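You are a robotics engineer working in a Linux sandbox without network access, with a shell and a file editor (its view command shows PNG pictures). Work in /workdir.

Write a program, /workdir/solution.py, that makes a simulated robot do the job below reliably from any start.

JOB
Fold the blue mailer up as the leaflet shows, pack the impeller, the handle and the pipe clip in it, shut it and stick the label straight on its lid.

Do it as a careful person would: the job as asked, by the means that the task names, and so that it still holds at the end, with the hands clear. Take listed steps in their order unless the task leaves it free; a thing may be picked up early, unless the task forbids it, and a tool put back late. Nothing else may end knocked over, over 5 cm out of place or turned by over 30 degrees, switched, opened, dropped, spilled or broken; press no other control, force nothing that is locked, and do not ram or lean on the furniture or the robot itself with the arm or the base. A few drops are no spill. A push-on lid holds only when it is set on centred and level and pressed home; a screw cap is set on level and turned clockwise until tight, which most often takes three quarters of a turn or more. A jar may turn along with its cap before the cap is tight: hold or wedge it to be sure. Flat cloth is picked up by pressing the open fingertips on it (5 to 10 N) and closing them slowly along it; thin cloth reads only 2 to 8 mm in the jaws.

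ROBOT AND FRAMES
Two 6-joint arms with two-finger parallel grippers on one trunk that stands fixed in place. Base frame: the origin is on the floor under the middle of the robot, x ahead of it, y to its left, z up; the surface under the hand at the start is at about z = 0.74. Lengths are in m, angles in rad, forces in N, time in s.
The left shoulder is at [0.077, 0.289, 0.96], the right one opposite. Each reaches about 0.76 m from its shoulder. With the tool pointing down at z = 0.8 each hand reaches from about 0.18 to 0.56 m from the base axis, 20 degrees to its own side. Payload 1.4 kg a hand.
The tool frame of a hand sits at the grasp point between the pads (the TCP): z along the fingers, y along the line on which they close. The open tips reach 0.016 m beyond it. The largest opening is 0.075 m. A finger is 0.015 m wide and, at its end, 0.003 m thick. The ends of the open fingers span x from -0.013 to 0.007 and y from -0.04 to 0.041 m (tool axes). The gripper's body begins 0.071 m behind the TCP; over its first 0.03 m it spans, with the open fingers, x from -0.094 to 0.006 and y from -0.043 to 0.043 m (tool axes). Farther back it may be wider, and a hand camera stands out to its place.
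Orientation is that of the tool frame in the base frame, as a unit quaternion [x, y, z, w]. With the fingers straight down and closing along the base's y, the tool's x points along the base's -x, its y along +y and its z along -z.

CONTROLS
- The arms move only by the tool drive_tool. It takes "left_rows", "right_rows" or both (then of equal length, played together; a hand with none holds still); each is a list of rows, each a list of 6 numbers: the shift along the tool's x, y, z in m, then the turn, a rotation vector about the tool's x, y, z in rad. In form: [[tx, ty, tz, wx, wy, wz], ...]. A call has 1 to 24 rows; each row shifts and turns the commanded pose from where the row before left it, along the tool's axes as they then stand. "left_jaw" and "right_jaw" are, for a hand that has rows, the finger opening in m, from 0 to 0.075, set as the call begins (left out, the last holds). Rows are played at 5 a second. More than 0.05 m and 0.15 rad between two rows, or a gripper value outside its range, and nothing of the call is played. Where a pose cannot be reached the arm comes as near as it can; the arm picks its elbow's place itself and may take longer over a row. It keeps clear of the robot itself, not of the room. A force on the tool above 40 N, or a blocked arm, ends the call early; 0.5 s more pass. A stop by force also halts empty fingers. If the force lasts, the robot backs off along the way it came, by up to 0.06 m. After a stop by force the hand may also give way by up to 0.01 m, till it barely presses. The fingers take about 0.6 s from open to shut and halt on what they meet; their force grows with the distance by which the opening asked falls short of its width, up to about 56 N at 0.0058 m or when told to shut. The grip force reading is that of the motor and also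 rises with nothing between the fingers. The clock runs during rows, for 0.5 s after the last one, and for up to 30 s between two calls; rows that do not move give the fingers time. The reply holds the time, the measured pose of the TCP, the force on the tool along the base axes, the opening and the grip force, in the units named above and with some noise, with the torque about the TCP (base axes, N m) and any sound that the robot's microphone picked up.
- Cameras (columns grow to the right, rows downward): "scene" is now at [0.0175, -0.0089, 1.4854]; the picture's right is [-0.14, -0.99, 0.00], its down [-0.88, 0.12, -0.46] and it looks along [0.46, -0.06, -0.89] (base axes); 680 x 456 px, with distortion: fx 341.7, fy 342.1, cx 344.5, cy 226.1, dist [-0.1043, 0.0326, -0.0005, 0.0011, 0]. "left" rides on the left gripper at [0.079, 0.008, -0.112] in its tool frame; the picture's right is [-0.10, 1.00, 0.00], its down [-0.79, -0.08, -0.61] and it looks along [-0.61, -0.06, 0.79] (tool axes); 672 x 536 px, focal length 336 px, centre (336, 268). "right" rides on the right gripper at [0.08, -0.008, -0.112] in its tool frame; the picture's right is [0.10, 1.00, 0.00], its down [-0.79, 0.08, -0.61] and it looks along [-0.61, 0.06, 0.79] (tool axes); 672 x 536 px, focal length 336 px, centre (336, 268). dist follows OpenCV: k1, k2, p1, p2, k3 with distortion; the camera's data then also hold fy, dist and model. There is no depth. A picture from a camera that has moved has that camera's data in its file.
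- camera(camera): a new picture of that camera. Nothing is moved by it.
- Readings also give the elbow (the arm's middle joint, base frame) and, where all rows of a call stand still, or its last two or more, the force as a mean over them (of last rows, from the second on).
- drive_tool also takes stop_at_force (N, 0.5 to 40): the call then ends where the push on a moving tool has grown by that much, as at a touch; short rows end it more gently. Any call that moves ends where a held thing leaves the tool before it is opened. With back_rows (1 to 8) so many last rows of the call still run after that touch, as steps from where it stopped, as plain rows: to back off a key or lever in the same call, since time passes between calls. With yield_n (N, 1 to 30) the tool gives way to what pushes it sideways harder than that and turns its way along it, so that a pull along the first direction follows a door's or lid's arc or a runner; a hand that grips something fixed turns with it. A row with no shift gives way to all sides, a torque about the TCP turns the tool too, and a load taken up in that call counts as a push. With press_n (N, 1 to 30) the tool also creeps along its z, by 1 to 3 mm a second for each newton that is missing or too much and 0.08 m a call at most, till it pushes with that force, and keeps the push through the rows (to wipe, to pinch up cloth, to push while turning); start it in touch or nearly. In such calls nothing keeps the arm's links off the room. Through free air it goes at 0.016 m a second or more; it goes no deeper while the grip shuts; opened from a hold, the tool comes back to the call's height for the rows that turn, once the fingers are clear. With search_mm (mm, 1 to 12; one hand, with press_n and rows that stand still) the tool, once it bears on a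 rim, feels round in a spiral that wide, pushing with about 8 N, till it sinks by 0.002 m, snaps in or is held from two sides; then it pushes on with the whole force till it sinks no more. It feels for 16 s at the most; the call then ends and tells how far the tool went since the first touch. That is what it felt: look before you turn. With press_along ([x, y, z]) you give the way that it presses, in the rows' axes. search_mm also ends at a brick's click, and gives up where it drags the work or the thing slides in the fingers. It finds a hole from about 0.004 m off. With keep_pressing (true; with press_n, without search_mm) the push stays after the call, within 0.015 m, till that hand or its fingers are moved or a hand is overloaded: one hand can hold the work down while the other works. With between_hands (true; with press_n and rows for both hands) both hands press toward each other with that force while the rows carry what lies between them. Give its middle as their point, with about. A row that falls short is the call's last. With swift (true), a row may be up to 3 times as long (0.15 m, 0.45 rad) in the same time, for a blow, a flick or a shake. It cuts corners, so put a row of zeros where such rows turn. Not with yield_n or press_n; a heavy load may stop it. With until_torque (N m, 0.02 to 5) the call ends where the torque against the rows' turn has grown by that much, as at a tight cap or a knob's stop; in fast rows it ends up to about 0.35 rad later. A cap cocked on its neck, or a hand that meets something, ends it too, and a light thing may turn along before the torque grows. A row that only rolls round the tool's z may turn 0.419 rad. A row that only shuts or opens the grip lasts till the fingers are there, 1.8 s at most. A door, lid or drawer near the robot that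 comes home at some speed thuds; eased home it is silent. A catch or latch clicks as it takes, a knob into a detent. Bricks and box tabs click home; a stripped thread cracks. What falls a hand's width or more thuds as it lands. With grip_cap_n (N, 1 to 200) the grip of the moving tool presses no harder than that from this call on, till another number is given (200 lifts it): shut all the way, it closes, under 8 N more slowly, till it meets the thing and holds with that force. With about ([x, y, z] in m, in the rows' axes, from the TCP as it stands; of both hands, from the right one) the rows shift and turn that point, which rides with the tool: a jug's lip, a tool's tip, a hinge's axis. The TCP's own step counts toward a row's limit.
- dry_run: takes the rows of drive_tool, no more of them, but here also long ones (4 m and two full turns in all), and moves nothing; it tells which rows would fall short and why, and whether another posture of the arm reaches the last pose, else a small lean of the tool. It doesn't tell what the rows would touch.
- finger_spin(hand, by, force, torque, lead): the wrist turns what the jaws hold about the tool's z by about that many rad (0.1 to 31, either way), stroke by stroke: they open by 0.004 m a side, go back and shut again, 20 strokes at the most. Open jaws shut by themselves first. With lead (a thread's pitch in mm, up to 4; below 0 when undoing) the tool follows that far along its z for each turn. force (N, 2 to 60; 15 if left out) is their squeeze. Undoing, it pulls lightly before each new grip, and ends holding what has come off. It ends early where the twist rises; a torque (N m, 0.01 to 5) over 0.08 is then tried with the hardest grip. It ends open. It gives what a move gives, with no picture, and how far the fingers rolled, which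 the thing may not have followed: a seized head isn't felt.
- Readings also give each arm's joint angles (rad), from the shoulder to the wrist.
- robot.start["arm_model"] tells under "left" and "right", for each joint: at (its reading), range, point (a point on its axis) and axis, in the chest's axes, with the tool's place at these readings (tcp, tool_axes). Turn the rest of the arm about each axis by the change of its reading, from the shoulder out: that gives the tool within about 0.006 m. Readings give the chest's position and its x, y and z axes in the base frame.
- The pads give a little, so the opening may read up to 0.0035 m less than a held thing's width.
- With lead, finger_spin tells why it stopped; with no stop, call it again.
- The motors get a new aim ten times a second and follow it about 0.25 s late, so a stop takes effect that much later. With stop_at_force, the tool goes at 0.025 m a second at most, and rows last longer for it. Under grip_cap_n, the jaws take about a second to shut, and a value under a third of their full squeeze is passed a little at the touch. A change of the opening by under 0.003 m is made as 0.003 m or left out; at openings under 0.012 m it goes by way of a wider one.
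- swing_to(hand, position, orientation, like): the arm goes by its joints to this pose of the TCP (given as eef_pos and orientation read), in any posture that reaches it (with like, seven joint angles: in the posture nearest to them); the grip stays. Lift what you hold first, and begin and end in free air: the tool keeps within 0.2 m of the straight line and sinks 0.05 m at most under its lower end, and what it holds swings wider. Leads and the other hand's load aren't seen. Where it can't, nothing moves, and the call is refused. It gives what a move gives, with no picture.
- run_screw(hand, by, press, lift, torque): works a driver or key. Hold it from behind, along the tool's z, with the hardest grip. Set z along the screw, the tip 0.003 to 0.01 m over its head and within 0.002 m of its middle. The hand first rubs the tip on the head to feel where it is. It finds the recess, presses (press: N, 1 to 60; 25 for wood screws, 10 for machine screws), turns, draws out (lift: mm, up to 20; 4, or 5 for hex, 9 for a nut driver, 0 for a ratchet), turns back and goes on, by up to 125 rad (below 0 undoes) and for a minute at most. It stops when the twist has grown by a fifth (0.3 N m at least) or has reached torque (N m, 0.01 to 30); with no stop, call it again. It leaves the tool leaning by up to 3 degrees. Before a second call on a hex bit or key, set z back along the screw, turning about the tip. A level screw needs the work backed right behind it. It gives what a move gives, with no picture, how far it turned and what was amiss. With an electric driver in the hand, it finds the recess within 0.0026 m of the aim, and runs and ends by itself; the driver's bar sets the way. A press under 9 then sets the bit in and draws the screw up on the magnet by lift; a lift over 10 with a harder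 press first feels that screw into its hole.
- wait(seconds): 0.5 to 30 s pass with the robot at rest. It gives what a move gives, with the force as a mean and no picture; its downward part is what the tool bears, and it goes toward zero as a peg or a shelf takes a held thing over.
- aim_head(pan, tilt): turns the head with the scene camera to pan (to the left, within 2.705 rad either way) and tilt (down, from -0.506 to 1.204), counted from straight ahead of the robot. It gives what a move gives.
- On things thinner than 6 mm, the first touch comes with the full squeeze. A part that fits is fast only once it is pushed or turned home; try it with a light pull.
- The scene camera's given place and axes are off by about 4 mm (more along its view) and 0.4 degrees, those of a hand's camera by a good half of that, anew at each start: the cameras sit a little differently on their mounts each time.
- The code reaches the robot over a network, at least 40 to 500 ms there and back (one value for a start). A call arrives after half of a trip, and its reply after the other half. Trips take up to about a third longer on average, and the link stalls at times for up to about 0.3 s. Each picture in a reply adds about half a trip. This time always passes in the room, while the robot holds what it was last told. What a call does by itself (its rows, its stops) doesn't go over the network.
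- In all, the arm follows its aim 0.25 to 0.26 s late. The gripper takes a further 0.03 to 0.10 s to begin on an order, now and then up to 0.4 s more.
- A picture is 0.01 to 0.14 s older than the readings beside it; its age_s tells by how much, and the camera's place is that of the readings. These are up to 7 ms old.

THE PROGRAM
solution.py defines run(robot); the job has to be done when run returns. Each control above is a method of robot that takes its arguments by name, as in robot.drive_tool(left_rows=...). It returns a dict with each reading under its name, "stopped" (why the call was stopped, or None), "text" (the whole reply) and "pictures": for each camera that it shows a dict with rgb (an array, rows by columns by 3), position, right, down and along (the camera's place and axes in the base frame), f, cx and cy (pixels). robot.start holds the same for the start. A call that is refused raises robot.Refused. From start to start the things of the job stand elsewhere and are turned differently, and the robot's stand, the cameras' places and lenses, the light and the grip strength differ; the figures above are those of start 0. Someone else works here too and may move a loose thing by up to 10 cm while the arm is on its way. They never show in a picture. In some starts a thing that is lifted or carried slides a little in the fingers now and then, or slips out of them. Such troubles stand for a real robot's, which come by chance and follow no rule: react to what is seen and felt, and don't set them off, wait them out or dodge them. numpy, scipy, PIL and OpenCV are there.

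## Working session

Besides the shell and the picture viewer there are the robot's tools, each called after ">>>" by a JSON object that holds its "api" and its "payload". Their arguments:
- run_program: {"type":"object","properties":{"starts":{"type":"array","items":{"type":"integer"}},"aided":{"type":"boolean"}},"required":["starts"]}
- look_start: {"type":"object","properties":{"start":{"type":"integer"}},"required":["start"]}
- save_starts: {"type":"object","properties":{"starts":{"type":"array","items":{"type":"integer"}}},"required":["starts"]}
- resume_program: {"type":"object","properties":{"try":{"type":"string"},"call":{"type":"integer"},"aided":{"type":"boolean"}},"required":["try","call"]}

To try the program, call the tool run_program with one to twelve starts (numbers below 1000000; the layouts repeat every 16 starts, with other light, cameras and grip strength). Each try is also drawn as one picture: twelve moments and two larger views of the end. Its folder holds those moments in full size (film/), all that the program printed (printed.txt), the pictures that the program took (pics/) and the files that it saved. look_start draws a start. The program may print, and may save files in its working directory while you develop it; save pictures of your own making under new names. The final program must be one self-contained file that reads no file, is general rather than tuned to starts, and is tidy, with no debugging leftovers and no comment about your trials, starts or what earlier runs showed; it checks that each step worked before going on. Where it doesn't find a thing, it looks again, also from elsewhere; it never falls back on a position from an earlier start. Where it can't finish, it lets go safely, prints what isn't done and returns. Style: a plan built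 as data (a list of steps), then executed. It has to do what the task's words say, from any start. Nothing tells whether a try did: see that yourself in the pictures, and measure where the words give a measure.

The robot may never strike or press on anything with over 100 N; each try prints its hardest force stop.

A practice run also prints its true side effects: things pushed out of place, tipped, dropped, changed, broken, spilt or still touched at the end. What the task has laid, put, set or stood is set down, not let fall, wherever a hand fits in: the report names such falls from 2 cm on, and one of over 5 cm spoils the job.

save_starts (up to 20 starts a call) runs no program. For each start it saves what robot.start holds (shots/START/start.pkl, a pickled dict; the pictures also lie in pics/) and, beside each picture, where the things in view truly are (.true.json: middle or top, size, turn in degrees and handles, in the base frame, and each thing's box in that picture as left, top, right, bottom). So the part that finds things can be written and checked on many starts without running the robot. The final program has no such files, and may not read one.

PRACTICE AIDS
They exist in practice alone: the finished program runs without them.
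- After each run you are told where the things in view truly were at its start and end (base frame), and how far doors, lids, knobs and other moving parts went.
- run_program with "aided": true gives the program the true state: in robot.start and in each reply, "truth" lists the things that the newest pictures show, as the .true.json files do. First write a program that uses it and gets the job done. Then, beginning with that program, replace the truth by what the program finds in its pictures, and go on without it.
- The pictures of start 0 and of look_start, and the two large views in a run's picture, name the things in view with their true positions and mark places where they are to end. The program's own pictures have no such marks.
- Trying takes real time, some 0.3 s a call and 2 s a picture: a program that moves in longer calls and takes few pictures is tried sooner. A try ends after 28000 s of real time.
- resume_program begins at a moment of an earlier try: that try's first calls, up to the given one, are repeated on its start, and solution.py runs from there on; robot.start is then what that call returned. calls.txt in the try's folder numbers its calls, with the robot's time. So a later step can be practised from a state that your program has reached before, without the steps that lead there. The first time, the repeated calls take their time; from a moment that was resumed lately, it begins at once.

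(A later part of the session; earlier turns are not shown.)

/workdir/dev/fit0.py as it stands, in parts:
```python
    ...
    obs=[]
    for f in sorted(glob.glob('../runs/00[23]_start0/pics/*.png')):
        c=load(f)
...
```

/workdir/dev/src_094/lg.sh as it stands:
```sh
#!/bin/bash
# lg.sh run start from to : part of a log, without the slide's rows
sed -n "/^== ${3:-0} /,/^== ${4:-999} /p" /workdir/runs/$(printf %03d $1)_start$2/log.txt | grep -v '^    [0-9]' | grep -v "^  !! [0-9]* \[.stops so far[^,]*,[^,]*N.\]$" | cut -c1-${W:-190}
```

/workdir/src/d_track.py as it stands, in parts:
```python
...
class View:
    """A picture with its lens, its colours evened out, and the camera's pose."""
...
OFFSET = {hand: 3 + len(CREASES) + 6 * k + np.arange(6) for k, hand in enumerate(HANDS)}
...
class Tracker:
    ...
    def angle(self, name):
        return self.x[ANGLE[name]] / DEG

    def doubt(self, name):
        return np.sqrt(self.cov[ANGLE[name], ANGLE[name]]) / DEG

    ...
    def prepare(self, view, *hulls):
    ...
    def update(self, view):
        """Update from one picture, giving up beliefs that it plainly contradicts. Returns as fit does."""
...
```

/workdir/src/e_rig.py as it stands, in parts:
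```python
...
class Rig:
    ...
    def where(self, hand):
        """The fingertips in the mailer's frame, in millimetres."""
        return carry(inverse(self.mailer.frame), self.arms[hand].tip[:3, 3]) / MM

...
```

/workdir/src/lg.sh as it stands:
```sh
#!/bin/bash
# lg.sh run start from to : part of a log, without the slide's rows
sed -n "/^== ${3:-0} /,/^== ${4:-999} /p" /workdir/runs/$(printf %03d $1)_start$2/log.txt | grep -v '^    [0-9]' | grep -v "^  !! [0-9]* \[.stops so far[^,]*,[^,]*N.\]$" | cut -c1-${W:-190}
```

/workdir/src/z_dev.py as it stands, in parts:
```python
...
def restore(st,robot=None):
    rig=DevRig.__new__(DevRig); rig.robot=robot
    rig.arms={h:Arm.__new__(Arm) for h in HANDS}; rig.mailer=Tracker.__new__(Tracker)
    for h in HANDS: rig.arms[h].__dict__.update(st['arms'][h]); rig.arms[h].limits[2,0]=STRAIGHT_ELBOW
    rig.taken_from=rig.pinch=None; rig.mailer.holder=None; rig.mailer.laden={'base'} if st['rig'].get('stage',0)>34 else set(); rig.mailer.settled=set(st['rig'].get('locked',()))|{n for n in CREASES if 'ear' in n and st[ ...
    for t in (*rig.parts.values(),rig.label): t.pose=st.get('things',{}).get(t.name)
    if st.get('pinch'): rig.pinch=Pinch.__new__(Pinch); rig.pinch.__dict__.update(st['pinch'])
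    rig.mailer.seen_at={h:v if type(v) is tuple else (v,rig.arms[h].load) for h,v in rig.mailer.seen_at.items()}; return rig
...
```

View /tmp/m.png

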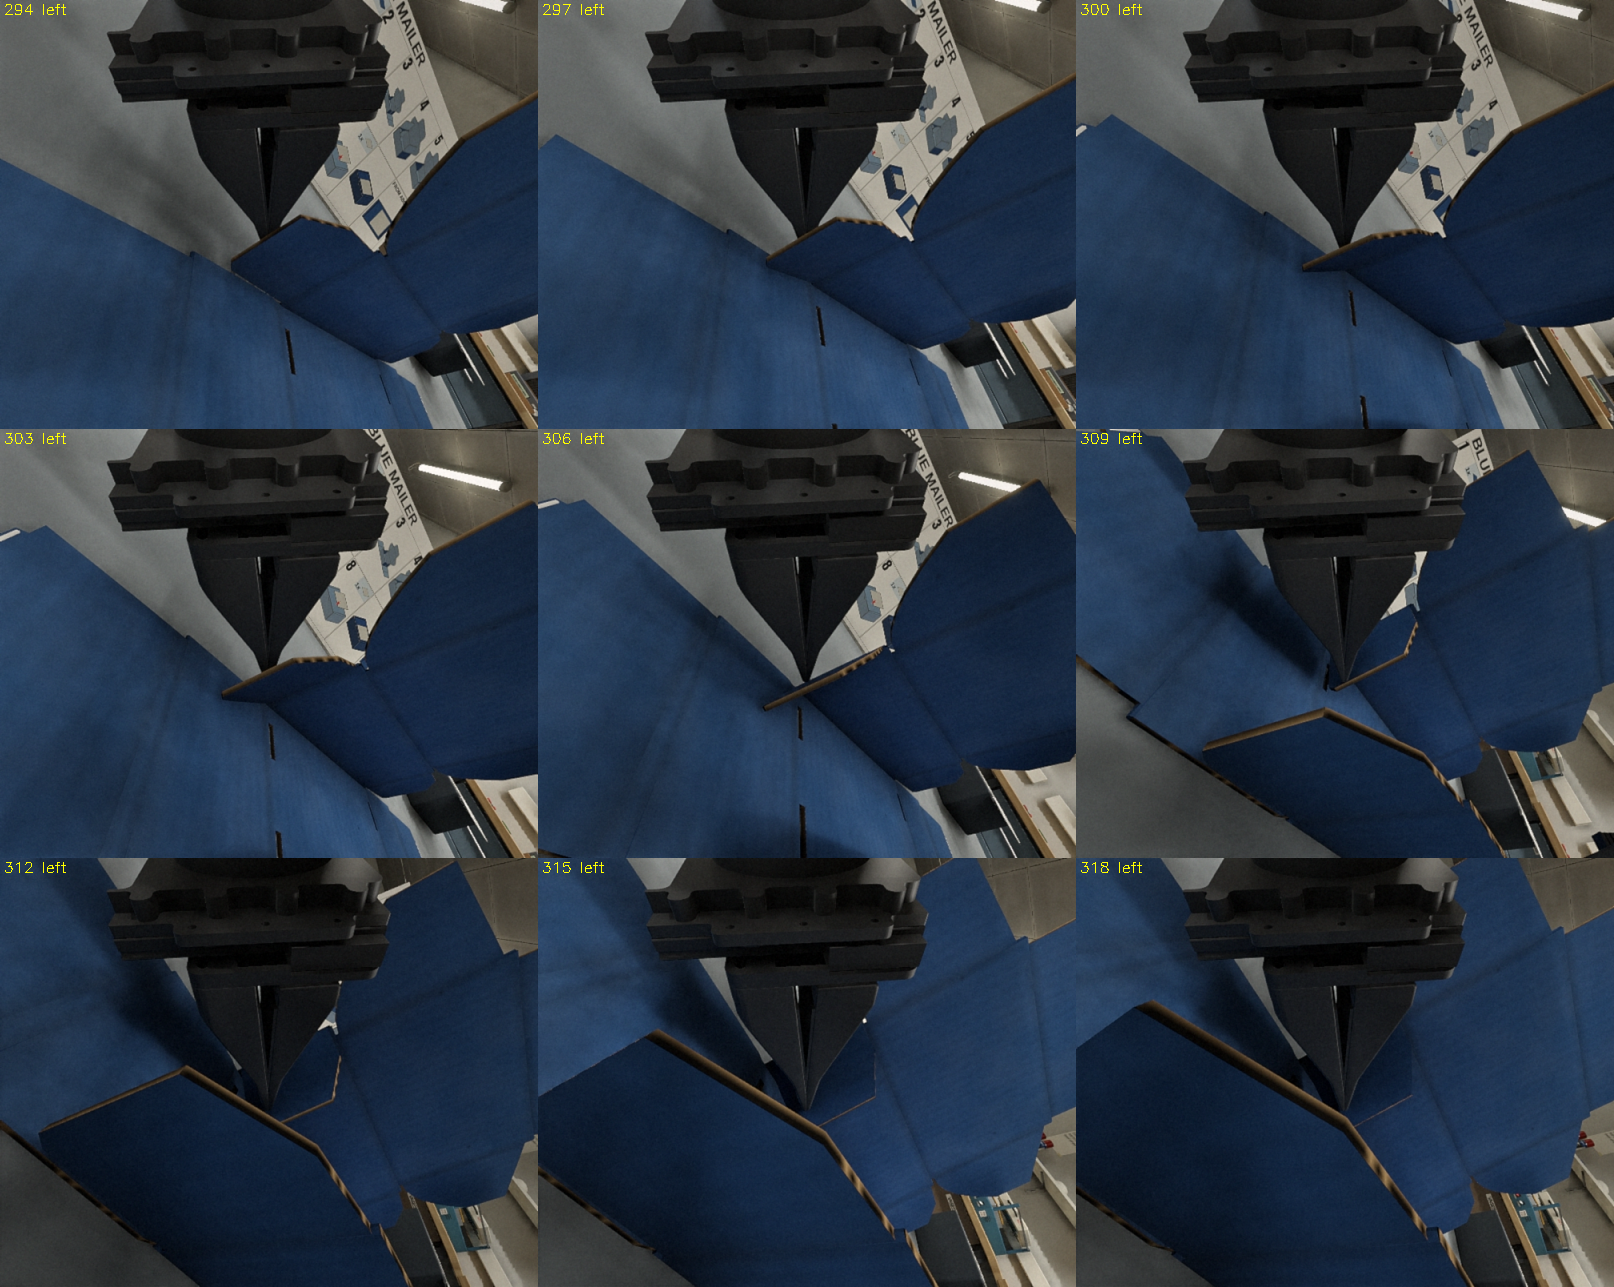

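```bash
cd /workdir/runs; for d in 099_start11[2458] 099_start12[0123] 100_start12[45678] 100_start13[014]; do echo "$d"; sed -n '/^== 26 /,/^== 28 /p' $d/log.txt | grep -v "^  " | grep "^wipe 5[760]\|^wipe 40\|EXC" | head -4| sed 's/box([^)]*) //; s/#[0-9]* //' | cut -c1-130; done
```

```text
099_start112
wipe 57 48 [ 0.3  0.  -0.8] r:[ -4.3 -64.6  68.9] F[-2 -5  3] j47.9/0 e(2,-5,-0) ri=12 ro=90 rt=72
wipe 56 38 [ 0.8  0.  -1.9] r:[ -5.5 -67.1  62.5] F[-4 -8  4] j38.1/1 rt=92
wipe 50 34 [ 2.9  0.1 -4.3] r:[ -3.6 -68.   54.5] F[-4 -8  5] j34.4/2 ri=24 rt=100
wipe 40 32 [ 4.6  0.1 -5.3] r:[  4.6 -68.8  41.8] F[-4 -9  5] j32.2/3 e(1,-5,0) ri=44
099_start114
wipe 57 48 [-0.5 -0.   1.8] r:[ -3.7 -68.8  64.5] F[-2 -7  3] j48.4/1 e(9,-0,0) ri=12 ro=90 rt=73
wipe 56 38 [-0.6 -0.   3.2] r:[ -3.7 -71.6  58.3] F[-2 -8  4] j38.5/1 ri=10 rt=93
wipe 50 34 [1.6 0.  1.2] r:[ -3.9 -72.9  53.9] F[ -4 -11   6] j34.1/3 ri=21 rt=99
wipe 40 32 [4.3 0.1 1.3] r:[  2.4 -74.5  39.8] F[-5 -9  6] j31.7/3 e(10,-0,0) ri=44
099_start115
wipe 57 48 [ 0.5 -0.  -0.3] r:[ -5.6 -65.7  68.1] F[-2 -6  4] j47.9/1 e(-4,-5,0) rfe=91 ri=11 ro=90 rt=79
wipe 56 38 [ 1.8 -0.  -0.7] r:[ -6.5 -68.1  61.2] F[-1 -7  4] j38.1/2 e(-4,-5,0) rt=99
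wipe 50 34 [ 5.2 -0.1 -3.4] r:[ -5.8 -70.   55.1] F[-4 -9  7] j32.2/2 ri=31
wipe 40 32 [ 7.6 -0.1 -1.9] r:[  3.5 -70.6  37.4] F[-5 -9  5] j32.5/3 rbe=91 ri=50
099_start118
wipe 57 48 [ 0.7 -0.   1.1] r:[ -5.6 -64.3  65.6] F[-3 -6  3] j48.4/0 e(8,-1,0) rbe=90 rfe=90 ri=11 ro=90 rt=77
wipe 56 38 [ 2.2 -0.   2.1] r:[ -6.5 -66.   59.1] F[-3 -8  4] j38.9/2 rt=96
wipe 50 34 [ 5.7 -0.1  0.2] r:[ -6.3 -67.3  53.6] F[-4 -8  6] j34.3/2 e(8,-1,0) ri=25 rt=100
wipe 40 32 [ 7.9 -0.1  0.1] r:[  2.7 -69.9  40.2] F[-5 -9  5] j31.8/3 e(8,-0,-0) ri=45
099_start120
wipe 57 48 [-0.   0.   0.7] r:[ -3.9 -63.1  66.4] F[-2 -5  4] j47.5/1 e(2,-9,-0) ri=11 ro=90 rt=81
wipe 56 38 [ 0.5 -0.   0.7] r:[ -5.  -65.4  60.5] F[-2 -6  3] j38.0/1 rt=99
wipe 50 34 [ 2.7 -0.  -1.1] r:[ -3.9 -66.4  53.5] F[-3 -8  6] j34.2/2 ri=30
wipe 40 32 [ 4.5  0.  -0.8] r:[  4.1 -67.5  39.5] F[-4 -7  5] j31.5/2 e(3,-9,-1) ri=49
099_start121
wipe 57 48 [-0.1  0.  -0.8] r:[ -4.  -64.3  68.8] F[-2 -7  4] j48.5/1 e(5,-0,0) rbe=90 rfe=90 ri=11 ro=90 rt=76
wipe 56 38 [ 0.5 -0.  -1.7] r:[ -5.1 -66.3  62.1] F[-3 -8  5] j38.0/2 rt=96
wipe 50 34 [ 3.1 -0.  -4.5] r:[ -4.3 -66.1  55.3] F[ -4 -10   6] j34.5/3 ri=25 rt=100
wipe 40 32 [ 6.2 -0.  -2.5] r:[  1.7 -68.   36.6] F[-4 -9  5] j31.1/2 ri=51
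099_start122
wipe 57 48 [ 0.2  0.  -0.5] r:[ -4.3 -64.5  68.4] F[-2 -6  4] j48.5/0 e(-6,2,1) ri=12 ro=90 rt=74
wipe 56 38 [ 0.6  0.  -1.4] r:[ -5.  -67.3  62.1] F[-3 -8  4] j37.7/2 e(-5,1,2) rt=94
wipe 50 34 [ 2.4  0.1 -3.9] r:[ -3.4 -68.1  54.7] F[ -5 -10   6] j34.4/3 ri=25 rt=100
wipe 40 32 [ 4.5  0.1 -2.4] r:[  4.1 -69.6  37.5] F[-4 -8  5] j30.7/3 e(-6,2,2) rbe=90 ri=50
099_start123
wipe 57 48 [0.5 0.  1.8] r:[ -5.  -64.9  64.5] F[-2 -6  4] j48.5/0 ri=11 ro=90 rt=82
wipe 56 38 [1.5 0.  3.1] r:[ -6.1 -67.9  58.4] F[-3 -7  4] j36.3/2 e(-2,-2,0) ri=14 rt=100
wipe 50 34 [4.6 0.1 1.7] r:[ -5.6 -68.9  53. ] F[ -4 -10   5] j32.8/3 ri=32
wipe 40 32 [7.3 0.2 3.2] r:[  3.1 -69.6  37.5] F[-6 -9  5] j32.3/3 ri=49
100_start124
wipe 57 48 [-0.7 -0.  -0.5] r:[ -4.2 -70.8  68.4] F[-2 -7  4] j47.9/0 e(10,9,2) rfe=92 ri=12 ro=90 rt=72
wipe 56 38 [-0.7 -0.  -1.6] r:[ -4.1 -73.   62.3] F[ -4 -10   5] j38.0/1 e(10,8,2) ri=10 rt=91
EXC 27 @469 the right inner wall doesn't go down ['wipe_wall']
wipe 57 48 [ 0.5 -0.  -8.8] r:[ -4.9 -46.9  82.2] F[-2 -5  3] j48.3/0 ri=9 ro=86 rt=93
100_start125
wipe 57 48 [ 0.8 -0.   1.4] r:[ -5.4 -66.1  65.1] F[-2 -8  4] j47.9/0 rfe=90 ri=11 ro=90 rt=75
wipe 56 38 [ 2.  -0.   2.2] r:[ -6.  -68.4  59.3] F[-2 -7  4] j38.2/2 rt=94
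wipe 50 34 [ 5.5 -0.1 -0.1] r:[ -6.1 -69.4  54.6] F[-5 -9  7] j34.6/3 ri=21 rt=100
wipe 40 32 [ 7.4 -0.1 -0.5] r:[  2.7 -70.9  40.6] F[ -6 -10   7] j32.2/3 e(-1,0,0) rbe=91 ri=43
100_start126
wipe 57 48 [-0.6  0.   0.9] r:[ -3.4 -68.6  66. ] F[-2 -7  4] j47.7/1 e(21,-4,-1) ri=11 ro=90 rt=83
wipe 56 38 [-0.8  0.   0.9] r:[ -4.4 -70.3  60.6] F[-1 -7  0] j38.4/2 rfe=94 ri=15 rt=99
wipe 50 34 [ 2.6  0.  -2. ] r:[ -6.1 -71.7  55.4] F[ -4 -11   5] j33.8/2 e(22,-4,-1) rfe=92 ri=30
wipe 40 32 [ 4.8  0.  -2.5] r:[  1.4 -73.6  40.9] F[-5 -9  6] j31.4/3 e(22,-4,-1) ri=49
100_start127
wipe 57 48 [-0.4 -0.  -0.3] r:[ -4.6 -64.7  68. ] F[-2 -8  4] j48.0/1 e(5,14,3) ri=12 ro=90 rt=75
wipe 56 38 [ 0.4  0.  -0.8] r:[ -5.4 -65.9  61.5] F[-4 -8  5] j38.4/2 e(5,14,3) rt=95
wipe 50 34 [ 1.8  0.1 -0.9] r:[ -3.  -66.8  50.7] F[ -5 -11   5] j33.4/3 e(5,14,3) ri=32 rt=100
wipe 40 32 [ 5.1  0.2 -0.1] r:[  1.7 -68.3  38.7] F[-5 -9  6] j31.0/3 ri=49
100_start128
wipe 57 48 [ 0.3 -0.   0.2] r:[ -4.9 -68.3  67.3] F[-2 -6  4] j47.7/0 e(0,1,0) ri=12 ro=90 rt=76
wipe 56 38 [ 0.8 -0.  -0. ] r:[ -4.9 -70.4  60.9] F[-3 -9  3] j38.2/2 rt=96
wipe 50 34 [ 3.8 -0.1 -3.6] r:[ -5.4 -71.   56.5] F[ -5 -10   7] j34.6/3 ri=22 rt=100
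wipe 40 32 [ 5.8 -0.1 -4.8] r:[  2.9 -72.6  42.1] F[ -6 -11   7] j32.1/3 e(0,0,-0) ri=44
100_start130
wipe 57 48 [-0.6 -0.  -0.4] r:[ -3.5 -66.4  68.2] F[-2 -6  3] j48.2/1 e(9,3,1) ri=12 ro=90 rt=77
wipe 56 38 [-0.   0.  -0.8] r:[ -5.4 -67.8  61.3] F[-3 -9  3] j38.2/2 e(9,2,2) rt=98
wipe 50 34 [ 2.8  0.1 -1.2] r:[ -5.6 -69.2  51.1] F[ -4 -10   5] j32.3/3 e(9,2,2) rbe=91 ri=35 rt=100
wipe 40 32 [6.3 0.2 0.3] r:[  1.4 -69.3  37.7] F[-5 -9  6] j32.3/4 e(8,2,1) ri=49
100_start131
wipe 57 48 [ 1.7  0.1 -0.7] r:[ -6.8 -61.8  68.6] F[-2 -6  3] j48.2/0 e(-9,-4,-0) ri=12 ro=90 rt=74
wipe 56 38 [ 3.7  0.1 -1.3] r:[ -7.6 -63.9  61.6] F[-2 -7  4] j38.6/1 e(-9,-5,0) rt=94
wipe 50 34 [ 7.4  0.3 -1.5] r:[ -6.4 -64.5  51. ] F[-4 -7  6] j33.9/2 rbe=91 ri=31 rt=100
wipe 40 32 [10.5  0.4 -0.5] r:[  2.  -66.6  38.2] F[-6 -9  6] j31.6/3 ri=48
100_start134
wipe 57 48 [ 0.5  0.  -5. ] r:[ -5.7 -61.5  75.9] F[-2 -7  6] j48.3/1 e(7,1,0) ri=12 ro=90 rt=67
wipe 56 38 [ 1.3  0.  -7. ] r:[ -5.8 -63.6  63.9] F[-4 -9  6] j38.6/2 e(7,0,1) rt=94
wipe 50 34 [ 3.8  0.1 -7. ] r:[ -4.6 -65.2  50.6] F[ -4 -10   4] j34.0/3 ri=33 rt=100
wipe 40 32 [ 7.8  0.2 -6.4] r:[  0.7 -66.9  39. ] F[ -6 -10   5] j31.5/4 rbe=91 ri=50
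```

```bash
cd /workdir/src; cat b_arm.py; ls ../runs/100_start124 | grep look | tr '\n' ' ' | cut -c1-900
```

```text
# ---------------------------------------------------------------- arms

JOINTS = [0, 1, 3, 4, 5, 6]
CHEST = np.array([0, 0, 0.96])
TIP = pose((0.002, 0, 0.016))
PALM = pose((0.006, 0, -0.068))
STIFFNESS = np.array([80, 80, 80, 10, 10, 10.0])
LAG_UP = np.array([5.7, 15, 12, 8, 9.5, 11.5]) * 1e-3
LAG_DOWN = np.array([-5.7, -21, -14, -13, -10.5, -10.5]) * 1e-3
MOST_GIVE = 0.135
STRAIGHT_ELBOW = 0.3
LEVER = np.array([0.35, 0.4, 0.4, 0.24, 0.18, 0.05])
FINGER = ((0.017, (-0.004, 0.008), (0, 0.004)), (-0.055, (-0.094, 0.009), (0, 0.025)))
HAND = np.array([(x, y, -0.078, 0.013) for x in (-0.083, -0.057, -0.031, -0.005) for y in (-0.032, 0, 0.032)]
                + [(-0.044, 0, -0.115, 0.032), (0.085, 0, -0.122, 0.033), (0.03, 0, -0.125, 0.015)])
PLINTH = np.array([0.16, 0.848])


class Arm:
    """Kinematics of one arm, and the commands that make up for its soft, rubbing joints."""

    def __init__(self, hand, start):
        model = start["arm_model"][hand]
        self.hand = hand
        self.home = np.array(model["at"])[JOINTS]
        self.limits = np.array(model["range"])[JOINTS]
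        self.limits[2, 0] = STRAIGHT_ELBOW
        self.points = np.array(model["point"])[JOINTS] + CHEST
        self.axes = np.array(model["axis"])[JOINTS]
        self.axes /= np.linalg.norm(self.axes, axis=1)[:, None]
        u, _, v = np.linalg.svd(np.array(model["tool_axes"]).T)
        self.tool = pose(np.array(model["tcp"]) + CHEST, u @ v)
        self.offset = np.zeros(6)
        self.lag_up, self.lag_down = LAG_UP.copy(), LAG_DOWN.copy()
        self.read(start)
        self.resync()

    def resync(self):
        self.sent, self.wanted = self.q.copy(), self.q.copy()
        self.way, self.load = np.zeros(6), np.zeros(6)

    def chain(self, q):
        """The TCP's pose, and a point and the axis of each joint."""
        m, points, axes = np.eye(4), [], []
        for point, axis, angle in zip(self.points, self.axes, q - self.home):
            points.append(carry(m, point))
            axes.append(m[:3, :3] @ axis)
            m = m @ pivot(point, axis * angle)
        return m @ self.tool, np.array(points), np.array(axes)

    def jacobian(self, q, at=np.eye(4)):
        m, points, axes = self.chain(q)
        m = m @ at
        return m, np.vstack([np.cross(axes, m[:3, 3] - points).T, axes.T])

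    def read(self, reply):
        q = np.array(reply[self.hand + "_joint angles"])[JOINTS]
        m, jac = self.jacobian(q)
        miss = reply[self.hand + "_eef_pos"] - m[:3, 3]
        self.q = q + jac[:3].T @ np.linalg.solve(jac[:3] @ jac[:3].T + 0.03 * np.eye(3), miss)
        self.force = np.array(reply[self.hand + "_force"])
        self.jaw = reply[self.hand + "_gripper_width"]
        self.squeeze = reply[self.hand + "_grasp_force"]

    @property
    def tip(self):
        """Where the fingertips truly are."""
        return self.chain(self.q + self.offset)[0] @ TIP

    @property
    def goal(self):
        """Where the fingertips were last meant to be."""
        return self.chain(self.wanted + self.offset)[0] @ TIP

    def solve(self, target, q):
        """Joint readings near q that put the fingertips at target, or None. At a joint's end the tool leans a little."""
        low, high = (self.limits + [0.06, -0.06]).T
        for k in range(50):
            weight = np.repeat([1, 0.2 if k < 12 else 0.015], 3)
            m, jac = self.jacobian(q + self.offset, TIP)
            miss = np.r_[target[:3, 3] - m[:3, 3], turn_of(target[:3, :3] @ m[:3, :3].T)]
            if np.linalg.norm(weight * miss) < 3e-5 and k < 12:
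                return q
            jac, free = weight[:, None] * jac, np.ones(6)
            for _ in range(2):
                step = np.linalg.solve((jac * free).T @ (jac * free) + 1e-5 * np.eye(6), (jac * free).T @ (weight * miss))
                free *= ~(((q <= low) & (step < 0)) | ((q >= high) & (step > 0)))
            if k > 12 and np.abs(step).max() < 1e-3:
                break
            q = np.clip(q + step * min(1, 0.4 / np.abs(step).max()), low, high)
        return q if np.linalg.norm(miss[:3]) < 1.5 * MM and np.linalg.norm(miss[3:]) < 16 * DEG else None

    def posture(self, target, q=None):
        """Joint readings that put the fingertips exactly at target, found from q or else from scratch, or None."""
        out = target[:3, 3] - self.points[0]
        guesses = [(-SIGN[self.hand] * np.arctan2(out[1], out[0]), 0.5, 1.5, 1.0, 1.57, roll) for roll in (0, 1.4, -1.4)]
        weight = np.repeat([1, 0.2], 3)
        for q in np.array(guesses if q is None else [q]):
            last = np.inf
            for k in range(25):
                m, jac = self.jacobian(q + self.offset, TIP)
                miss, jac = weight * np.r_[(target - m)[:3, 3], turn_of(target @ inverse(m))], weight[:, None] * jac
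                if np.linalg.norm(miss) < 3e-4:
                    return q
                if k > 4 and np.linalg.norm(miss) > 0.9 * last:
                    break
                step, last = np.linalg.solve(jac.T @ jac + 1e-4 * np.eye(6), jac.T @ miss), np.linalg.norm(miss)
                q = np.clip(q + step * min(1, 0.6 / np.abs(step).max()), *(self.limits + [0.06, -0.06]).T)
        return None

    def commands(self, path, forces, contact=TIP):
        """Joint commands that take the fingertips along the path while the hand pushes with the given forces."""
        q, way, out = self.wanted, self.way, []
        for target, force in zip(path, forces):
            before, q = q, self.solve(target, q)
            if q is None:
                raise Trouble(f"the {self.hand} hand can't reach {np.round(target[:3, 3], 3).tolist()}")
            way = np.where(np.abs(q - before) > 4e-4, np.sign(q - before), way)
            lag = (self.lag_up * (1 + way) + self.lag_down * (1 - way)) / 2
            jac = self.jacobian(q, contact)[1][:3]
            load = jac.T @ force / STIFFNESS
            load /= max(1, np.linalg.norm(jac @ load) / MOST_GIVE)
            out.append(np.clip(q + lag + load, *(self.limits + [0.02, -0.02]).T))
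        self.wanted, self.way, self.load = q, way, load
        return out

    def learn(self, before):
        """Note how far each joint trailed, and turn back those that ran too far."""
        lag, miss = self.sent - self.load - self.q, self.wanted - self.q
        slid = (miss * self.way > 0) | ((self.q - before) * self.way > 0.0015)
        up = np.clip(lag, LAG_UP - 0.012, LAG_UP + 0.015)
        down = np.clip(lag, LAG_DOWN - 0.015, LAG_DOWN + 0.012)
        self.lag_up = np.where(slid & (self.way > 0), up, self.lag_up)
        self.lag_down = np.where(slid & (self.way < 0), down, self.lag_down)
        self.way = np.where(np.abs(miss) * LEVER > 0.0004, np.sign(miss), self.way)

    def spring(self, q, miss):
        """The push of fingertips that are kept off their aim by miss."""
        jac = self.jacobian(q, TIP)[1][:3]
        return np.linalg.solve(jac @ (jac / STIFFNESS).T, miss)

    def shortfall(self):
        """By how much the fingertips push harder than was allowed for."""
        return self.spring(self.q, (self.goal - self.tip)[:3, 3])

    def step(self, a, b):
        m = inverse(self.chain(a)[0]) @ self.chain(b)[0]
        return np.r_[m[:3, 3], turn_of(m)]

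    def balls(self, q, jaw):
        """Middles and radii of balls that stand for the arm and the hand, but for the fingertips."""
        m, points, axes = self.chain(q + self.offset)
        fingers = [(0.004 - k * 1.25 * d, s * (jaw / 2 + 0.2 * d), 0.016 - d, 0.003 + 0.07 * d)
                   for d in (0.025, 0.04, 0.055, 0.07) for k in (0, 0.33, 0.67, 1) for s in (1, -1)]
        hand = np.vstack([fingers, HAND])
        links = [np.linspace(a, b, n) for a, b, n in zip(points[1:], points[2:], (6, 8, 3, 3))]
        links = np.vstack(links + [points[k] + np.outer((1, -1), axes[k]) * 0.027 for k in (3, 4)])
        return np.vstack([carry(m, hand[:, :3]), links]), np.r_[hand[:, 3], np.full(len(links), 0.037)]

    def hulls(self):
        """Corner points of the convex parts of the hand and the arm."""
        m, points, _ = self.chain(self.q + self.offset)
        parts = [[(x, s * (self.jaw / 2 + y), z) for z, xs, ys in FINGER for x in xs for y in ys] for s in (1, -1)]
        half = max(0.046, self.jaw / 2 + 0.026)
        parts.append([(x, y, z) for x in (-0.094, 0.01) for y in (-half, half) for z in (-0.1, -0.053)])
        parts = [carry(m, np.array(part)) for part in parts]
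        ball = np.array([(x, y, z) for x in (-1, 1) for y in (-1, 1) for z in (-1, 1)]) * 0.033
        ends = [carry(m, np.array([-0.044, 0, -0.1])), *points[:0:-1]]
        parts += [np.vstack([a + ball, b + ball]) for a, b in zip(ends, ends[1:])]
        lens = carry(m, np.array([0.085, 0, -0.12]))
        return parts, np.vstack([lens + 0.7 * ball, ends[0] + 0.5 * ball])



look004.pkl look005.pkl look006.pkl look007.pkl look008.pkl look009.pkl look012.pkl look015.pkl look030.pkl look033.pkl look036.pkl look052.pkl look055.pkl look058.pkl look073.pkl look077.pkl look080.pkl look081.pkl look094.pkl look096.pkl look101.pkl look102.pkl look120.pkl look122.pkl look127.pkl look142.pkl look145.pkl look151.pkl look163.pkl look175.pkl look187.pkl look190.pkl look203.pkl look226.pkl look232.pkl look239.pkl look243.pkl look245.pkl look250.pkl look269.pkl look274.pkl look294.pkl look297.pkl look303.pkl look304.pkl look307.pkl look316.pkl look319.pkl look335.pkl look338.pkl look354.pkl look358.pkl look367.pkl look370.pkl look405.pkl look406.pkl look409.pkl look412.pkl look415.pkl look431.pkl look434.pkl look451.pkl look454.pkl look478.pkl look480.pkl look483.pkl look484.pkl look488.pkl look489.pkl look495.pkl look498.pkl look501.pkl look523.pkl look525.pkl look528.pkl 
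```

```bash
cd /workdir/runs; grep -h -A1 "^inward 1 \|^press 3.0" {097,099,100}_start*/log.txt | grep "^inward 1 \|^press 3.0" | sed 's/box([^)]*) //; s/#[0-9]* //; s/j0.0[^ ]* //; s/e([^)]*) //; s/[lr]be=[^ ]* *//g' | cut -c1-100 | paste - - | column -t -s$'\t' | head -30; ls 100_start135 | grep "look3[2-5]"; cd ../src; ./sh.py 100:135 3 0.8 328 329 333 341 344
```

```text
look320.pkl
look323.pkl
look329.pkl
look330.pkl
look333.pkl
look341.pkl
look344.pklbash: column: command not found
Traceback (most recent call last):
  File "/workdir/src/./sh.py", line 8, in <module>
    plain=n.endswith('p'); n=int(n.rstrip('p')); c,pic,st,fresh=pickle.load(open(f'{d}/look{n:03d}.pkl','rb')); k=S.restore(st).mailer
                                                                            ~~~~^^^^^^^^^^^^^^^^^^^^^^^^^^^^^
FileNotFoundError: [Errno 2] No such file or directory: '/workdir/runs/100_start135/look328.pkl'
```

```bash
cd /workdir/runs; grep -h "^inward 1 \|^press 3.0" {097,099,100}_start*/log.txt | sed 's/box([^)]*) //; s/#[0-9]* //; s/j0.0[^ ]* //; s/e([^)]*) //; s/[lr]be=[^ ]* *//g' | cut -c1-100 | head -60; cd ../src; ./sh.py 100:135 2 1 329 330 333 341
```

```text
press 3.0 polar 144.2 l:[ 1.9 41.  45.6] F[2 0 8] back=142 lid=2 
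press 3.0 polar 144.9 l:[ 2.7 43.  43.9] F[ 2 -1  7] back=141 lid=2 
press 3.0 polar 148.7 l:[ 0.3 41.9 40. ] F[ 0  1 12] back=146 lid=2 
press 3.0 polar 148.1 l:[ 0.7 40.3 40.6] F[ 0 -1 11] back=145 lid=2 
press 3.0 polar 148.9 l:[ 0.1 40.3 39.8] F[ 0  0 11] 
press 3.0 polar 145.5 l:[ 1.6 42.8 43.9] F[ 1 -2  8] back=141 lid=2 
press 3.0 polar 149.1 l:[-0.5 41.3 39.9] F[ 0  0 13] back=146 lid=2 
press 3.0 polar 149.4 l:[-3.5 45.6 41.5] F[-1  0 13] back=146 lid=2 
press 3.0 polar 143.7 l:[ 6.3 41.6 42.7] F[ 2 -1  6] back=141 lid=2 
inward 1 32 l:[-15.3  45.4  52.4] F[-5  1  9] back=144 lid=18 
press 3.0 polar 146.0 l:[-0.9 43.1 44.9] F[ 1 -1  9] back=146 
press 3.0 polar 148.4 l:[ 0.  40.7 40.7] F[ 1 -1 13] back=146 lid=2 
press 3.0 polar 144.9 l:[ 4.1 44.1 42.7] F[2 0 7] back=142 lid=2 
inward 1 30 l:[-13.1  46.2  50.8] F[-5  3  9] back=143 lid=16 
press 3.0 polar 145.0 l:[ 3.4 43.8 43.1] F[ 3 -1  7] 
press 3.0 polar 148.3 l:[ 0.4 44.8 40.4] F[ 1 -1 12] back=146 lid=2 
press 3.0 polar 145.8 l:[ 3.5 39.2 41.9] F[-1  0 12] back=146 lid=2 
press 3.0 polar 150.2 l:[-3.8 41.3 40.6] F[ 0  0 13] back=146 lid=2 
press 3.0 polar 147.6 l:[ 2.2 42.3 40.2] F[ 1 -1 12] back=146 lid=2 
press 3.0 polar 144.2 l:[ 1.9 41.4 45.5] F[ 2 -1  8] back=143 lid=2 
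press 3.0 polar 147.4 l:[ 1.1 41.7 41.3] F[ 0  0 12] back=146 lid=2 
press 3.0 polar 145.1 l:[ 4.3 39.3 42.3] F[ 3 -2  8] back=143 lid=2 
press 3.0 polar 148.6 l:[-0.5 42.6 40.6] F[ 0  0 13] back=146 lid=2 
press 3.0 polar 145.1 l:[ 2.4 43.2 43.8] F[ 2 -2  7] back=141 lid=2 
press 3.0 polar 144.2 l:[ 3.8 41.1 44. ] F[ 2 -2  7] back=141 lid=2 
press 3.0 polar 144.8 l:[ 0.8 42.7 45.5] F[2 0 7] back=142 lid=2 
press 3.0 polar 146.1 l:[-0.5 43.4 44.5] F[ 1 -1  7] back=141 lid=1 
inward 1 29 l:[-13.6  47.3  48. ] F[-7  1  8] back=142 lid=24 
press 3.0 polar 144.6 l:[ 7.5 44.  40.4] F[ 3 -1  7] lid=11 
press 3.0 polar 148.5 l:[-0.9 39.9 41.2] F[-2  1 15] back=148 lid=1 
press 3.0 polar 145.2 l:[ 4.4 38.1 42.1] F[ 0 -1 11] back=146 lid=2 
press 3.0 polar 144.4 l:[ 4.9 41.1 42.9] F[ 1 -1  8] back=142 lid=2 
press 3.0 polar 142.3 l:[15.5 37.8 36.8] F[2 0 9] back=141 lid=2 
press 3.0 polar 146.6 l:[ 3.7 40.5 40.6] F[ 0  0 12] back=145 lid=2 
inward 1 34 l:[-20.1  47.2  47.3] F[-7  1  8] back=142 lid=32 
press 3.0 polar 151.3 l:[-15.9  46.6  46.4] F[ 0 -1  9] back=143 lid=28 
press 3.0 polar 149.0 l:[-0.6 41.5 40.2] F[ 0  1 14] back=146 lid=2 
press 3.0 polar 141.1 l:[ 6.5 42.3 46.4] F[4 0 6] back=141 lid=2 
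press 3.0 polar 145.3 l:[ 2.8 41.3 43.1] F[ 1  0 12] back=146 lid=2 
```

View /tmp/m.png

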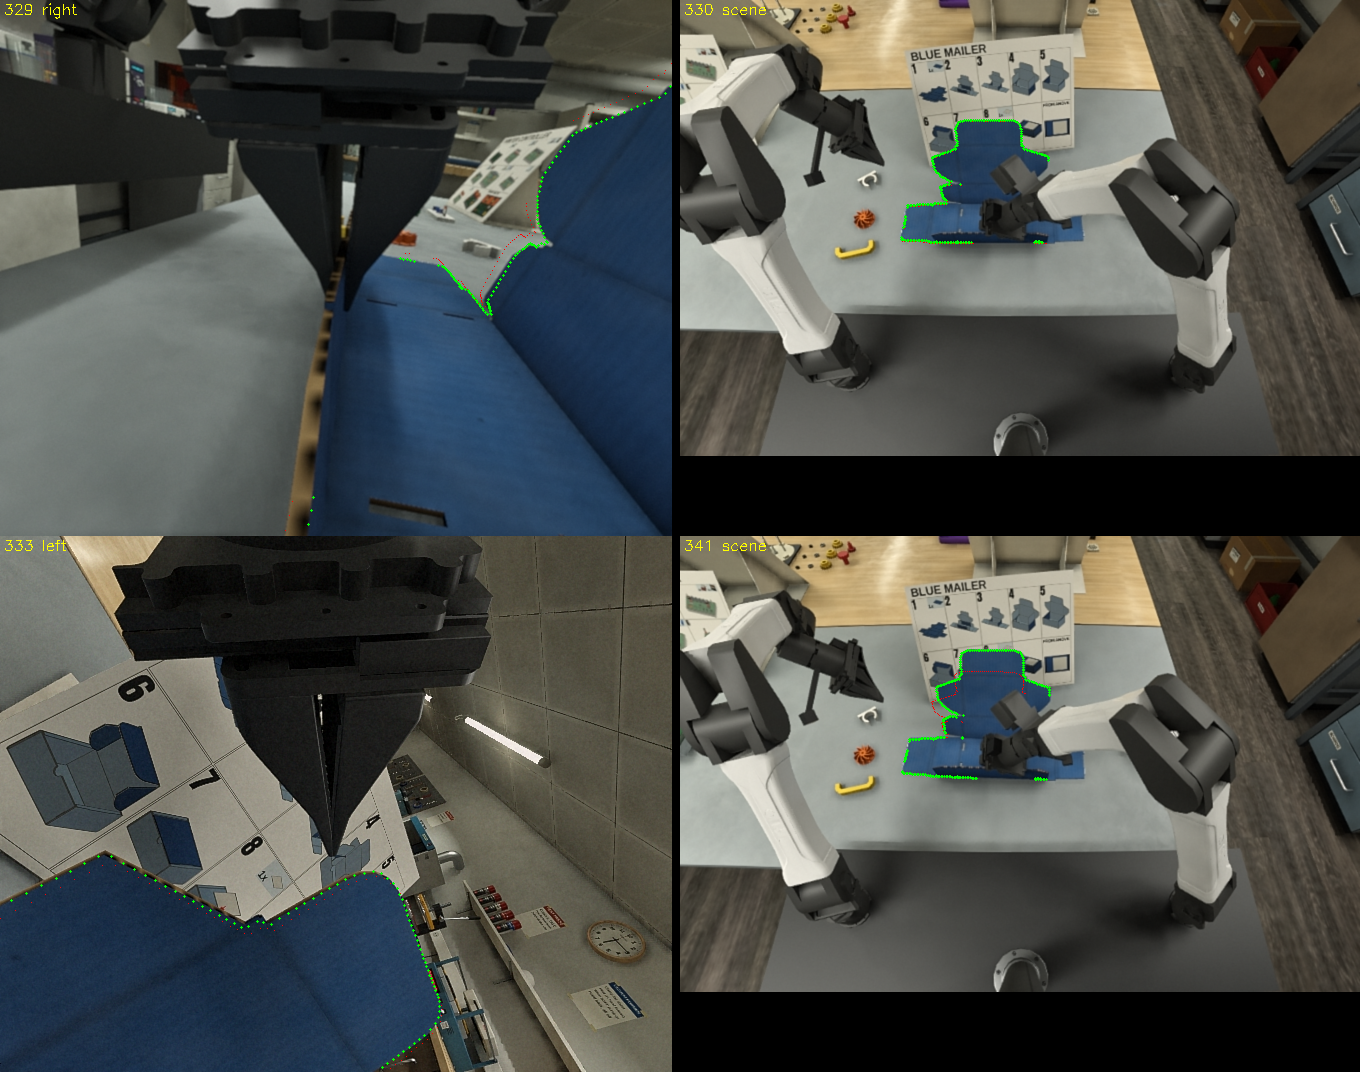

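```bash
cd /workdir; cat > /tmp/st.py <<'EOF'
import sys,glob,pickle,numpy as np
sys.path.insert(0,'/workdir'); import solution as S
def load(run,st,n):
    d=f'/workdir/runs/{int(run):03d}_start{st}'; c,pic,s,fresh=pickle.load(open(f'{d}/look{int(n):03d}.pkl','rb')); rig=S.restore(s); v=S.View(c,pic); rig.mailer.prepare(v); return rig,v,fresh
if __name__=='__main__':
  for a in sys.argv[2:]:
    rig,v,fresh=load(*a.split(':')); k=rig.mailer; names=sys.argv[1].split(',')
    f=lambda:' '.join(f"{n}{k.angle(n):.1f}±{k.doubt(n):.1f}" for n in names)+f" x{k.x[:2]*1e3} {k.x[2]/S.DEG:.1f} "+(f"tip{rig.where(v.name)} off{k.x[S.OFFSET[v.name]]*1e3}" if v.name!='scene' else '')
    sys.stdout.write(f"{a} {v.name} pre  {f()}\n"); k.update(v); sys.stdout.write(f"      post {f()}  true {[fresh.get(n) for n in names]}\n")
EOF
python3 /tmp/st.py back,lid,tuck 100:135:329 100:135:330 100:135:333 100:135:341 100:135:344 100:133:283 100:129:278; sed -n 331,341p runs/100_start135/calls.txt
```

```text
100:135:329 right pre  back78.5±0.4 lid-7.5±0.5 tuck0.1±0.2 x[430.3  71.9] 0.5 tip[-55.  -25.2  37.6] off[ 24.9  14.1 -13.6 -35.9  70.  -41.9]
      post back78.5±0.4 lid-7.5±0.5 tuck0.1±0.2 x[433.2  69.4] 0.7 tip[-59.9 -17.6  40.5] off[ 33.3   9.7 -15.1 -39.5  65.4 -41.7]  true [73.6, -0.6, None]
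100:135:330 scene pre  back78.5±0.4 lid-7.5±0.5 tuck0.1±0.2 x[433.3  69.4] 0.7 
      post back78.5±0.4 lid-7.3±0.5 tuck0.1±0.2 x[435.8  70.7] 0.4   true [73.6, -0.6, None]
100:135:333 left pre  back78.5±0.4 lid-7.3±0.5 tuck0.1±0.2 x[435.8  70.6] 0.3 tip[118.5  94.  210. ] off[ -4.5  -1.7   1.2 -27.1   7.6  79.3]
      post back78.5±0.4 lid-7.3±0.5 tuck0.1±0.2 x[435.7  70.6] 0.3 tip[117.4  91.6 210.3] off[  0.4  -3.3   2.  -23.8   8.4  84.5]  true [73.6, -0.6, 0.8]
100:135:341 scene pre  back86.0±10.0 lid1.0±3.0 tuck0.1±0.2 x[437.2  68.5] -0.9 
      post back65.7±1.4 lid0.4±2.0 tuck0.1±0.2 x[437.2  68.3] -1.0   true [66.3, -0.7, None]
100:135:344 left pre  back64.7±1.3 lid1.7±1.9 tuck0.1±0.2 x[437.1  68.5] -1.0 tip[ 88.  154.8  13.7] off[  1.3  -2.7   1.1 -23.9   7.9  83.8]
      post back65.4±0.6 lid0.5±0.9 tuck0.1±0.2 x[437.3  68.6] -1.1 tip[ 87.9 158.6  12.4] off[ -7.8   1.2   1.2 -27.2   4.2  85.2]  true [66.3, None, None]
100:133:283 left pre  back67.0±0.3 lid2.8±0.4 tuck0.0±0.2 x[420.   69.2] -0.4 tip[156.9  95.2 194.9] off[ 17.6   2.4  -4.4  22.4  45.1 -79.3]
      post back67.0±0.3 lid2.8±0.4 tuck0.1±0.2 x[420.1  69.2] -0.4 tip[155.7  94.8 192.8] off[ 18.3   4.   -0.1  23.4  45.3 -78.8]  true [70.1, -0.8, 1.0]
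100:129:278 left pre  back69.3±0.4 lid-3.7±0.5 tuck-0.1±0.2 x[429.2  72.5] -0.7 tip[149.3  97.1 198.2] off[  4.2 -23.5  17.5 -80.1  15.8   2. ]
      post back69.3±0.4 lid-3.7±0.5 tuck-0.1±0.2 x[429.2  72.6] -0.8 tip[148.7  98.1 193.6] off[  2.3 -16.7  20.  -76.5  18.5   2.8]  true [67.5, -0.7, 1.1]
331 663.4 s drive_tool
332 664.5 s drive_tool
333 664.7 s camera
334 667.1 s drive_tool
335 668.2 s drive_tool
336 671.8 s drive_tool
337 674.3 s drive_tool
338 676.3 s drive_tool
339 679.9 s drive_tool
340 683.0 s drive_tool
341 683.2 s camera
```

```bash
cd /workdir/runs/100_start135; cat > /tmp/pc.py <<'EOF'
"pc.py run:start cols scale calls...: montage of the pictures taken at these camera calls"
import sys,glob,re,cv2,numpy as np
r,st=sys.argv[1].split(':'); d=f'/workdir/runs/{int(r):03d}_start{st}'; cols=int(sys.argv[2]); sc=float(sys.argv[3])
calls=[int(l.split()[0]) for l in open(d+'/calls.txt') if l.strip().endswith('camera')]
pics=sorted((f for f in glob.glob(d+'/pics/*.png') if not f.split('/')[-1].startswith('000')),key=lambda f:int(f.split('/')[-1].split('_')[0]))
calls=calls[-len(pics):]; ims=[]
for n in sys.argv[4:]:
    k=int(np.argmin([abs(c-int(n)) for c in calls])); im=cv2.resize(cv2.imread(pics[k]),None,fx=sc,fy=sc,interpolation=cv2.INTER_AREA if sc<1 else cv2.INTER_CUBIC)
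    if 'scene' not in pics[k]: im=im[::-1,::-1].copy()
    cv2.putText(im,f'{calls[k]}',(3,14),0,0.5,(0,255,255),1); ims.append(im)
H=max(i.shape[0] for i in ims);W=max(i.shape[1] for i in ims)
g=np.zeros((H*((len(ims)+cols-1)//cols),W*cols,3),np.uint8)
for k,i in enumerate(ims): g[k//cols*H:k//cols*H+i.shape[0],k%cols*W:k%cols*W+i.shape[1]]=i
cv2.imwrite('/tmp/m.png',g)
EOF
python3 /tmp/pc.py 100:135 3 0.75 433 440 445 449 453 457; cd ../../src;  W=200 ./lg.sh 100 135 20 21 | head -40; grep -h "^up " ../runs/{097,099,100}_start*/log.txt | grep " l:.*lo=" | sed 's/box([^)]*) //; s/#[0-9]* //; s/j0.0[^ ]* //; s/e([^)]*) //' | cut -c1-100
```

```text
== 20 lock_wall left @457 t=933
close #459 l:[16.2 76.2 21.6] F[ 3  2 -6] j8.7/30 box(433,62,-3,t1) e(6,1,1) lbe=90 li=115
press 20 #460 l:[13.  80.5 16.1] F[-4 -1 27] j8.7/30 box(433,62,-3) e(6,1,1) back=82
eased #462 l:[14.2 78.7 16.9] F[-4  0 26] j12.7/0 li=107 lt=70
close #465 l:[18.5 79.5 25.9] F[ 3 -2  1] j8.4/38 box(433,63,-3) e(6,0,1) li=114 lt=66
press 23 #466 l:[12.1 81.7 16.4] F[-9 -1 29] j8.4/38 
  !! 467 ['stopped in row 2 (left hand): the force on the tool passed its limit at 40 N (the readings are from after the stop); the commanded pose is now the measured one']
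eased #469 l:[16.3 79.3 20.8] F[-1  1  4] j12.7/0 box(434,63,-3) e(6,1,1) li=108 lt=71
close #472 l:[11.3 79.5 21.6] F[ 5 -3  0] j8.7/32 box(433,64,-2) e(6,-0,-0) li=111 lt=69
press 26 #473 l:[ 2.4 81.8 10.8] F[-8  1 32] j8.7/32 
eased #475 l:[ 2.9 80.1 10.8] F[-7  1 32] j12.7/0 li=109
close #478 l:[ 8.8 77.  21.3] F[6 0 0] j8.7/38 li=113 lt=67
press 29 #479 l:[-0.6 81.8  9.9] F[-5  1 35] j8.4/38 
eased #481 l:[-0.4 80.4  9.8] F[-3  0 35] j12.7/0 li=106 lt=70
left #485 l:[ -7.7 164.  118.4] F[ 0 -1 -2] j74.7/0 lbe=85 lfe=85 li=64 lo=40 lt=36
EXC 20 @485 the tabs of the left wall didn't click ['lock_wall']
Trouble in folding the left side wall: the tabs of the left wall didn't click.
  check 1 0 2728 2718 0.96 #498 box(446,62,0) e(2,0,0) front=56 lid=-0
  look497 left 42/95 jump 6 agree 0.98
stock front62/? back78/? lid3/? tuck2/0.8 lo42/40.6 lt46/36.4 li48/64.2 lfe86/84.6 lbe90/85.3 lw2/7.2 ro8/? rt-1/? ri-1/? rfe1/? rbe-15/? rw-2/? #502 box(446,62,0) e(3,0,-0) 
  check 8 0 1154 1173 0.92 #514 box(450,64,-1) e(7,1,0) front=82
  look513 right 38/87 jump 12 agree 0.99
held #515 r:[-60.6 -20.8  45.4] F[-4 -2 12] j2.5/56 
carried #518 r:[-64.5 -18.5  45.8] F[ 1  0 11] j2.5/55 box(419,74,-1) e(8,-0,0) back=79 front=80
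== 10 step_back @524 t=1070
back #527 box(425,70,2) e(8,-1,1) 
== 11 move_on @527 t=1072
== 12 raise_front right @527 t=1072
== 13 hold_front right @527 t=1072
  check 10 0 1242 1360 0.96 #537 box(432,73,2) e(10,-0,1) front=83
  look536 right 25/66 jump 9 agree 0.98
held #538 r:[-63.1 -28.   41.1] F[-4 -1 11] j2.5/56 
== 14 right_back left @538 t=1090
  arc 103 now 103 b3 shift[ 0.3 -1.1  3.6] #546 l:[ 26.7  58.6 204.8] F[ 1  0 -2] j0.0/43 box(432,73,2,t5) e(11,-0,1) back=91 front=88 lw=2 lid=6
  measure back likely 86 -> 90.0+-1.2 true 89.7 #549 box(432,73,2) e(10,-0,1) front=83 lbe=87 lw=6 lid=2
== 15 fold_ear left back @549 t=1118 l-res [-14.4 -48.9  32.1  -6.7  -7.1 -21.9]
== 16 fold_ear left front @549 t=1118 l-res [-14.4 -48.9  32.1  -6.7  -7.1 -21.9]
== 17 right_back left @549 t=1118 l-res [-14.4 -48.9  32.1  -6.7  -7.1 -21.9]
== 18 curl_wall left 137 18 @549 t=1118 l-res [-14.4 -48.9  32.1  -6.7  -7.1 -21.9]
== 19 wipe_wall left @553 t=1128
up l:[ -2.6  96.6 118. ] F[ 4  2 -1] lbe=88 lfe=88 li=5 lo=83 lt=6
up l:[ -4.6  96.6 118.3] F[ 3  3 -2] back=82 lbe=88 lfe=88 li=6 lo=81 lt=6
up l:[ -1.9  97.4 119.9] F[ 3  2 -2] lbe=88 lfe=88 li=6 lo=81 lt=6
up l:[ -1.6  95.4 119.5] F[ 4  3 -2] back=84 lbe=88 lfe=88 li=5 lo=81 lt=6
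up l:[ -0.9  97.6 123. ] F[ 3  2 -1] lfe=88 li=6 lo=81 lt=6
up l:[ -1.6  95.3 122.7] F[ 3  2 -2] back=85 lbe=88 li=6 lo=82 lt=7
up l:[ -0.   97.9 120.5] F[ 3  2 -1] back=85 lbe=88 lfe=88 li=5 lo=81 lt=6
up l:[ -0.5  97.3 119.7] F[ 3  2 -2] back=82 front=85 lbe=87 lfe=88 li=6 lo=80 lt=7
up l:[ -4.9  97.1 117.9] F[ 4  2 -1] back=86 lbe=88 li=5 lo=81 lt=6
up l:[ -3.6  95.6 119.7] F[ 4  2 -3] back=84 lbe=88 li=5 lo=81 lt=6
up l:[ -0.3  96.3 123.8] F[ 3  2 -2] back=82 lbe=88 lfe=88 li=6 lo=81 lt=7
up l:[ -4.3  95.8 118.1] F[ 4  1 -3] back=85 lbe=88 lfe=88 li=5 lo=84 lt=6
up l:[ -1.   97.3 121.2] F[ 3  2 -1] back=86 front=85 lbe=88 lfe=88 li=6 lo=81 lt=6
up l:[ -2.   96.5 122.8] F[ 4  2 -1] back=86 lbe=88 lfe=88 li=6 lo=81 lt=6
up l:[ -4.5  96.1 118.1] F[ 3  2 -2] lfe=88 li=5 lo=83 lt=6
up l:[ -1.1  96.8 121.5] F[ 3  1 -2] back=87 lbe=89 li=5 lo=83 lt=6
up l:[ -3.3  96.5 118.9] F[ 3  2 -3] back=84 lbe=88 lfe=88 li=6 lo=81 lt=6
up l:[ -2.4  96.9 120. ] F[ 3  3 -3] back=87 lbe=88 lfe=88 li=6 lo=80 lt=6
up l:[ -2.5  97.7 118.9] F[ 3  1 -2] back=85 front=85 lbe=88 lfe=88 li=6 lo=81 lt=6
up l:[ -2.9  97.3 121.2] F[ 3  3 -2] lfe=88 li=6 lo=81 lt=6
up l:[ -3.   96.4 120.3] F[ 3  2 -1] back=83 lbe=88 lfe=88 li=5 lo=81 lt=6
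up l:[ -2.2  96.1 121.8] F[ 4  2 -2] lbe=88 lfe=88 li=6 lo=83 lt=6
up l:[ -3.5  97.8 118.1] F[ 4  3 -2] back=84 front=85 lbe=88 lfe=88 li=5 lo=82 lt=6
up l:[ -1.9  95.6 120.9] F[ 2  2 -2] back=81 lbe=88 lfe=88 li=6 lo=82 lt=6
up l:[ -3.4  97.1 118.5] F[ 3  3 -2] back=84 lbe=88 lfe=88 li=6 lo=81 lt=6
up l:[ -3.4  97.7 117.5] F[ 3  2 -2] back=87 front=85 lbe=88 lfe=88 li=5 lo=80 lt=6
up l:[ -0.4  97.8 121.6] F[ 4  2 -3] back=86 lfe=88 li=5 lo=81 lt=6 lw=8
up l:[ -3.9  97.2 123.4] F[ 4  1 -2] back=84 lbe=88 li=6 lo=80 lt=6
up l:[ -0.7  95.1 121. ] F[ 3  2 -2] li=5 lo=82 lt=6
up l:[ -4.8 109.2 113.1] F[ 3  4 -3] back=69 lfe=87 lo=77 lw=54
up l:[ -1.2  96.2 122. ] F[ 4  3 -2] back=68 lbe=87 lfe=89 li=5 lo=84 lt=6
up l:[ -2.5  96.7 120.9] F[3 1 0] back=84 lbe=88 li=6 lo=81 lt=6
up l:[ -4.7  99.7 122.6] F[ 3  2 -3] back=79 lfe=88 li=4 lo=82 lt=5
```

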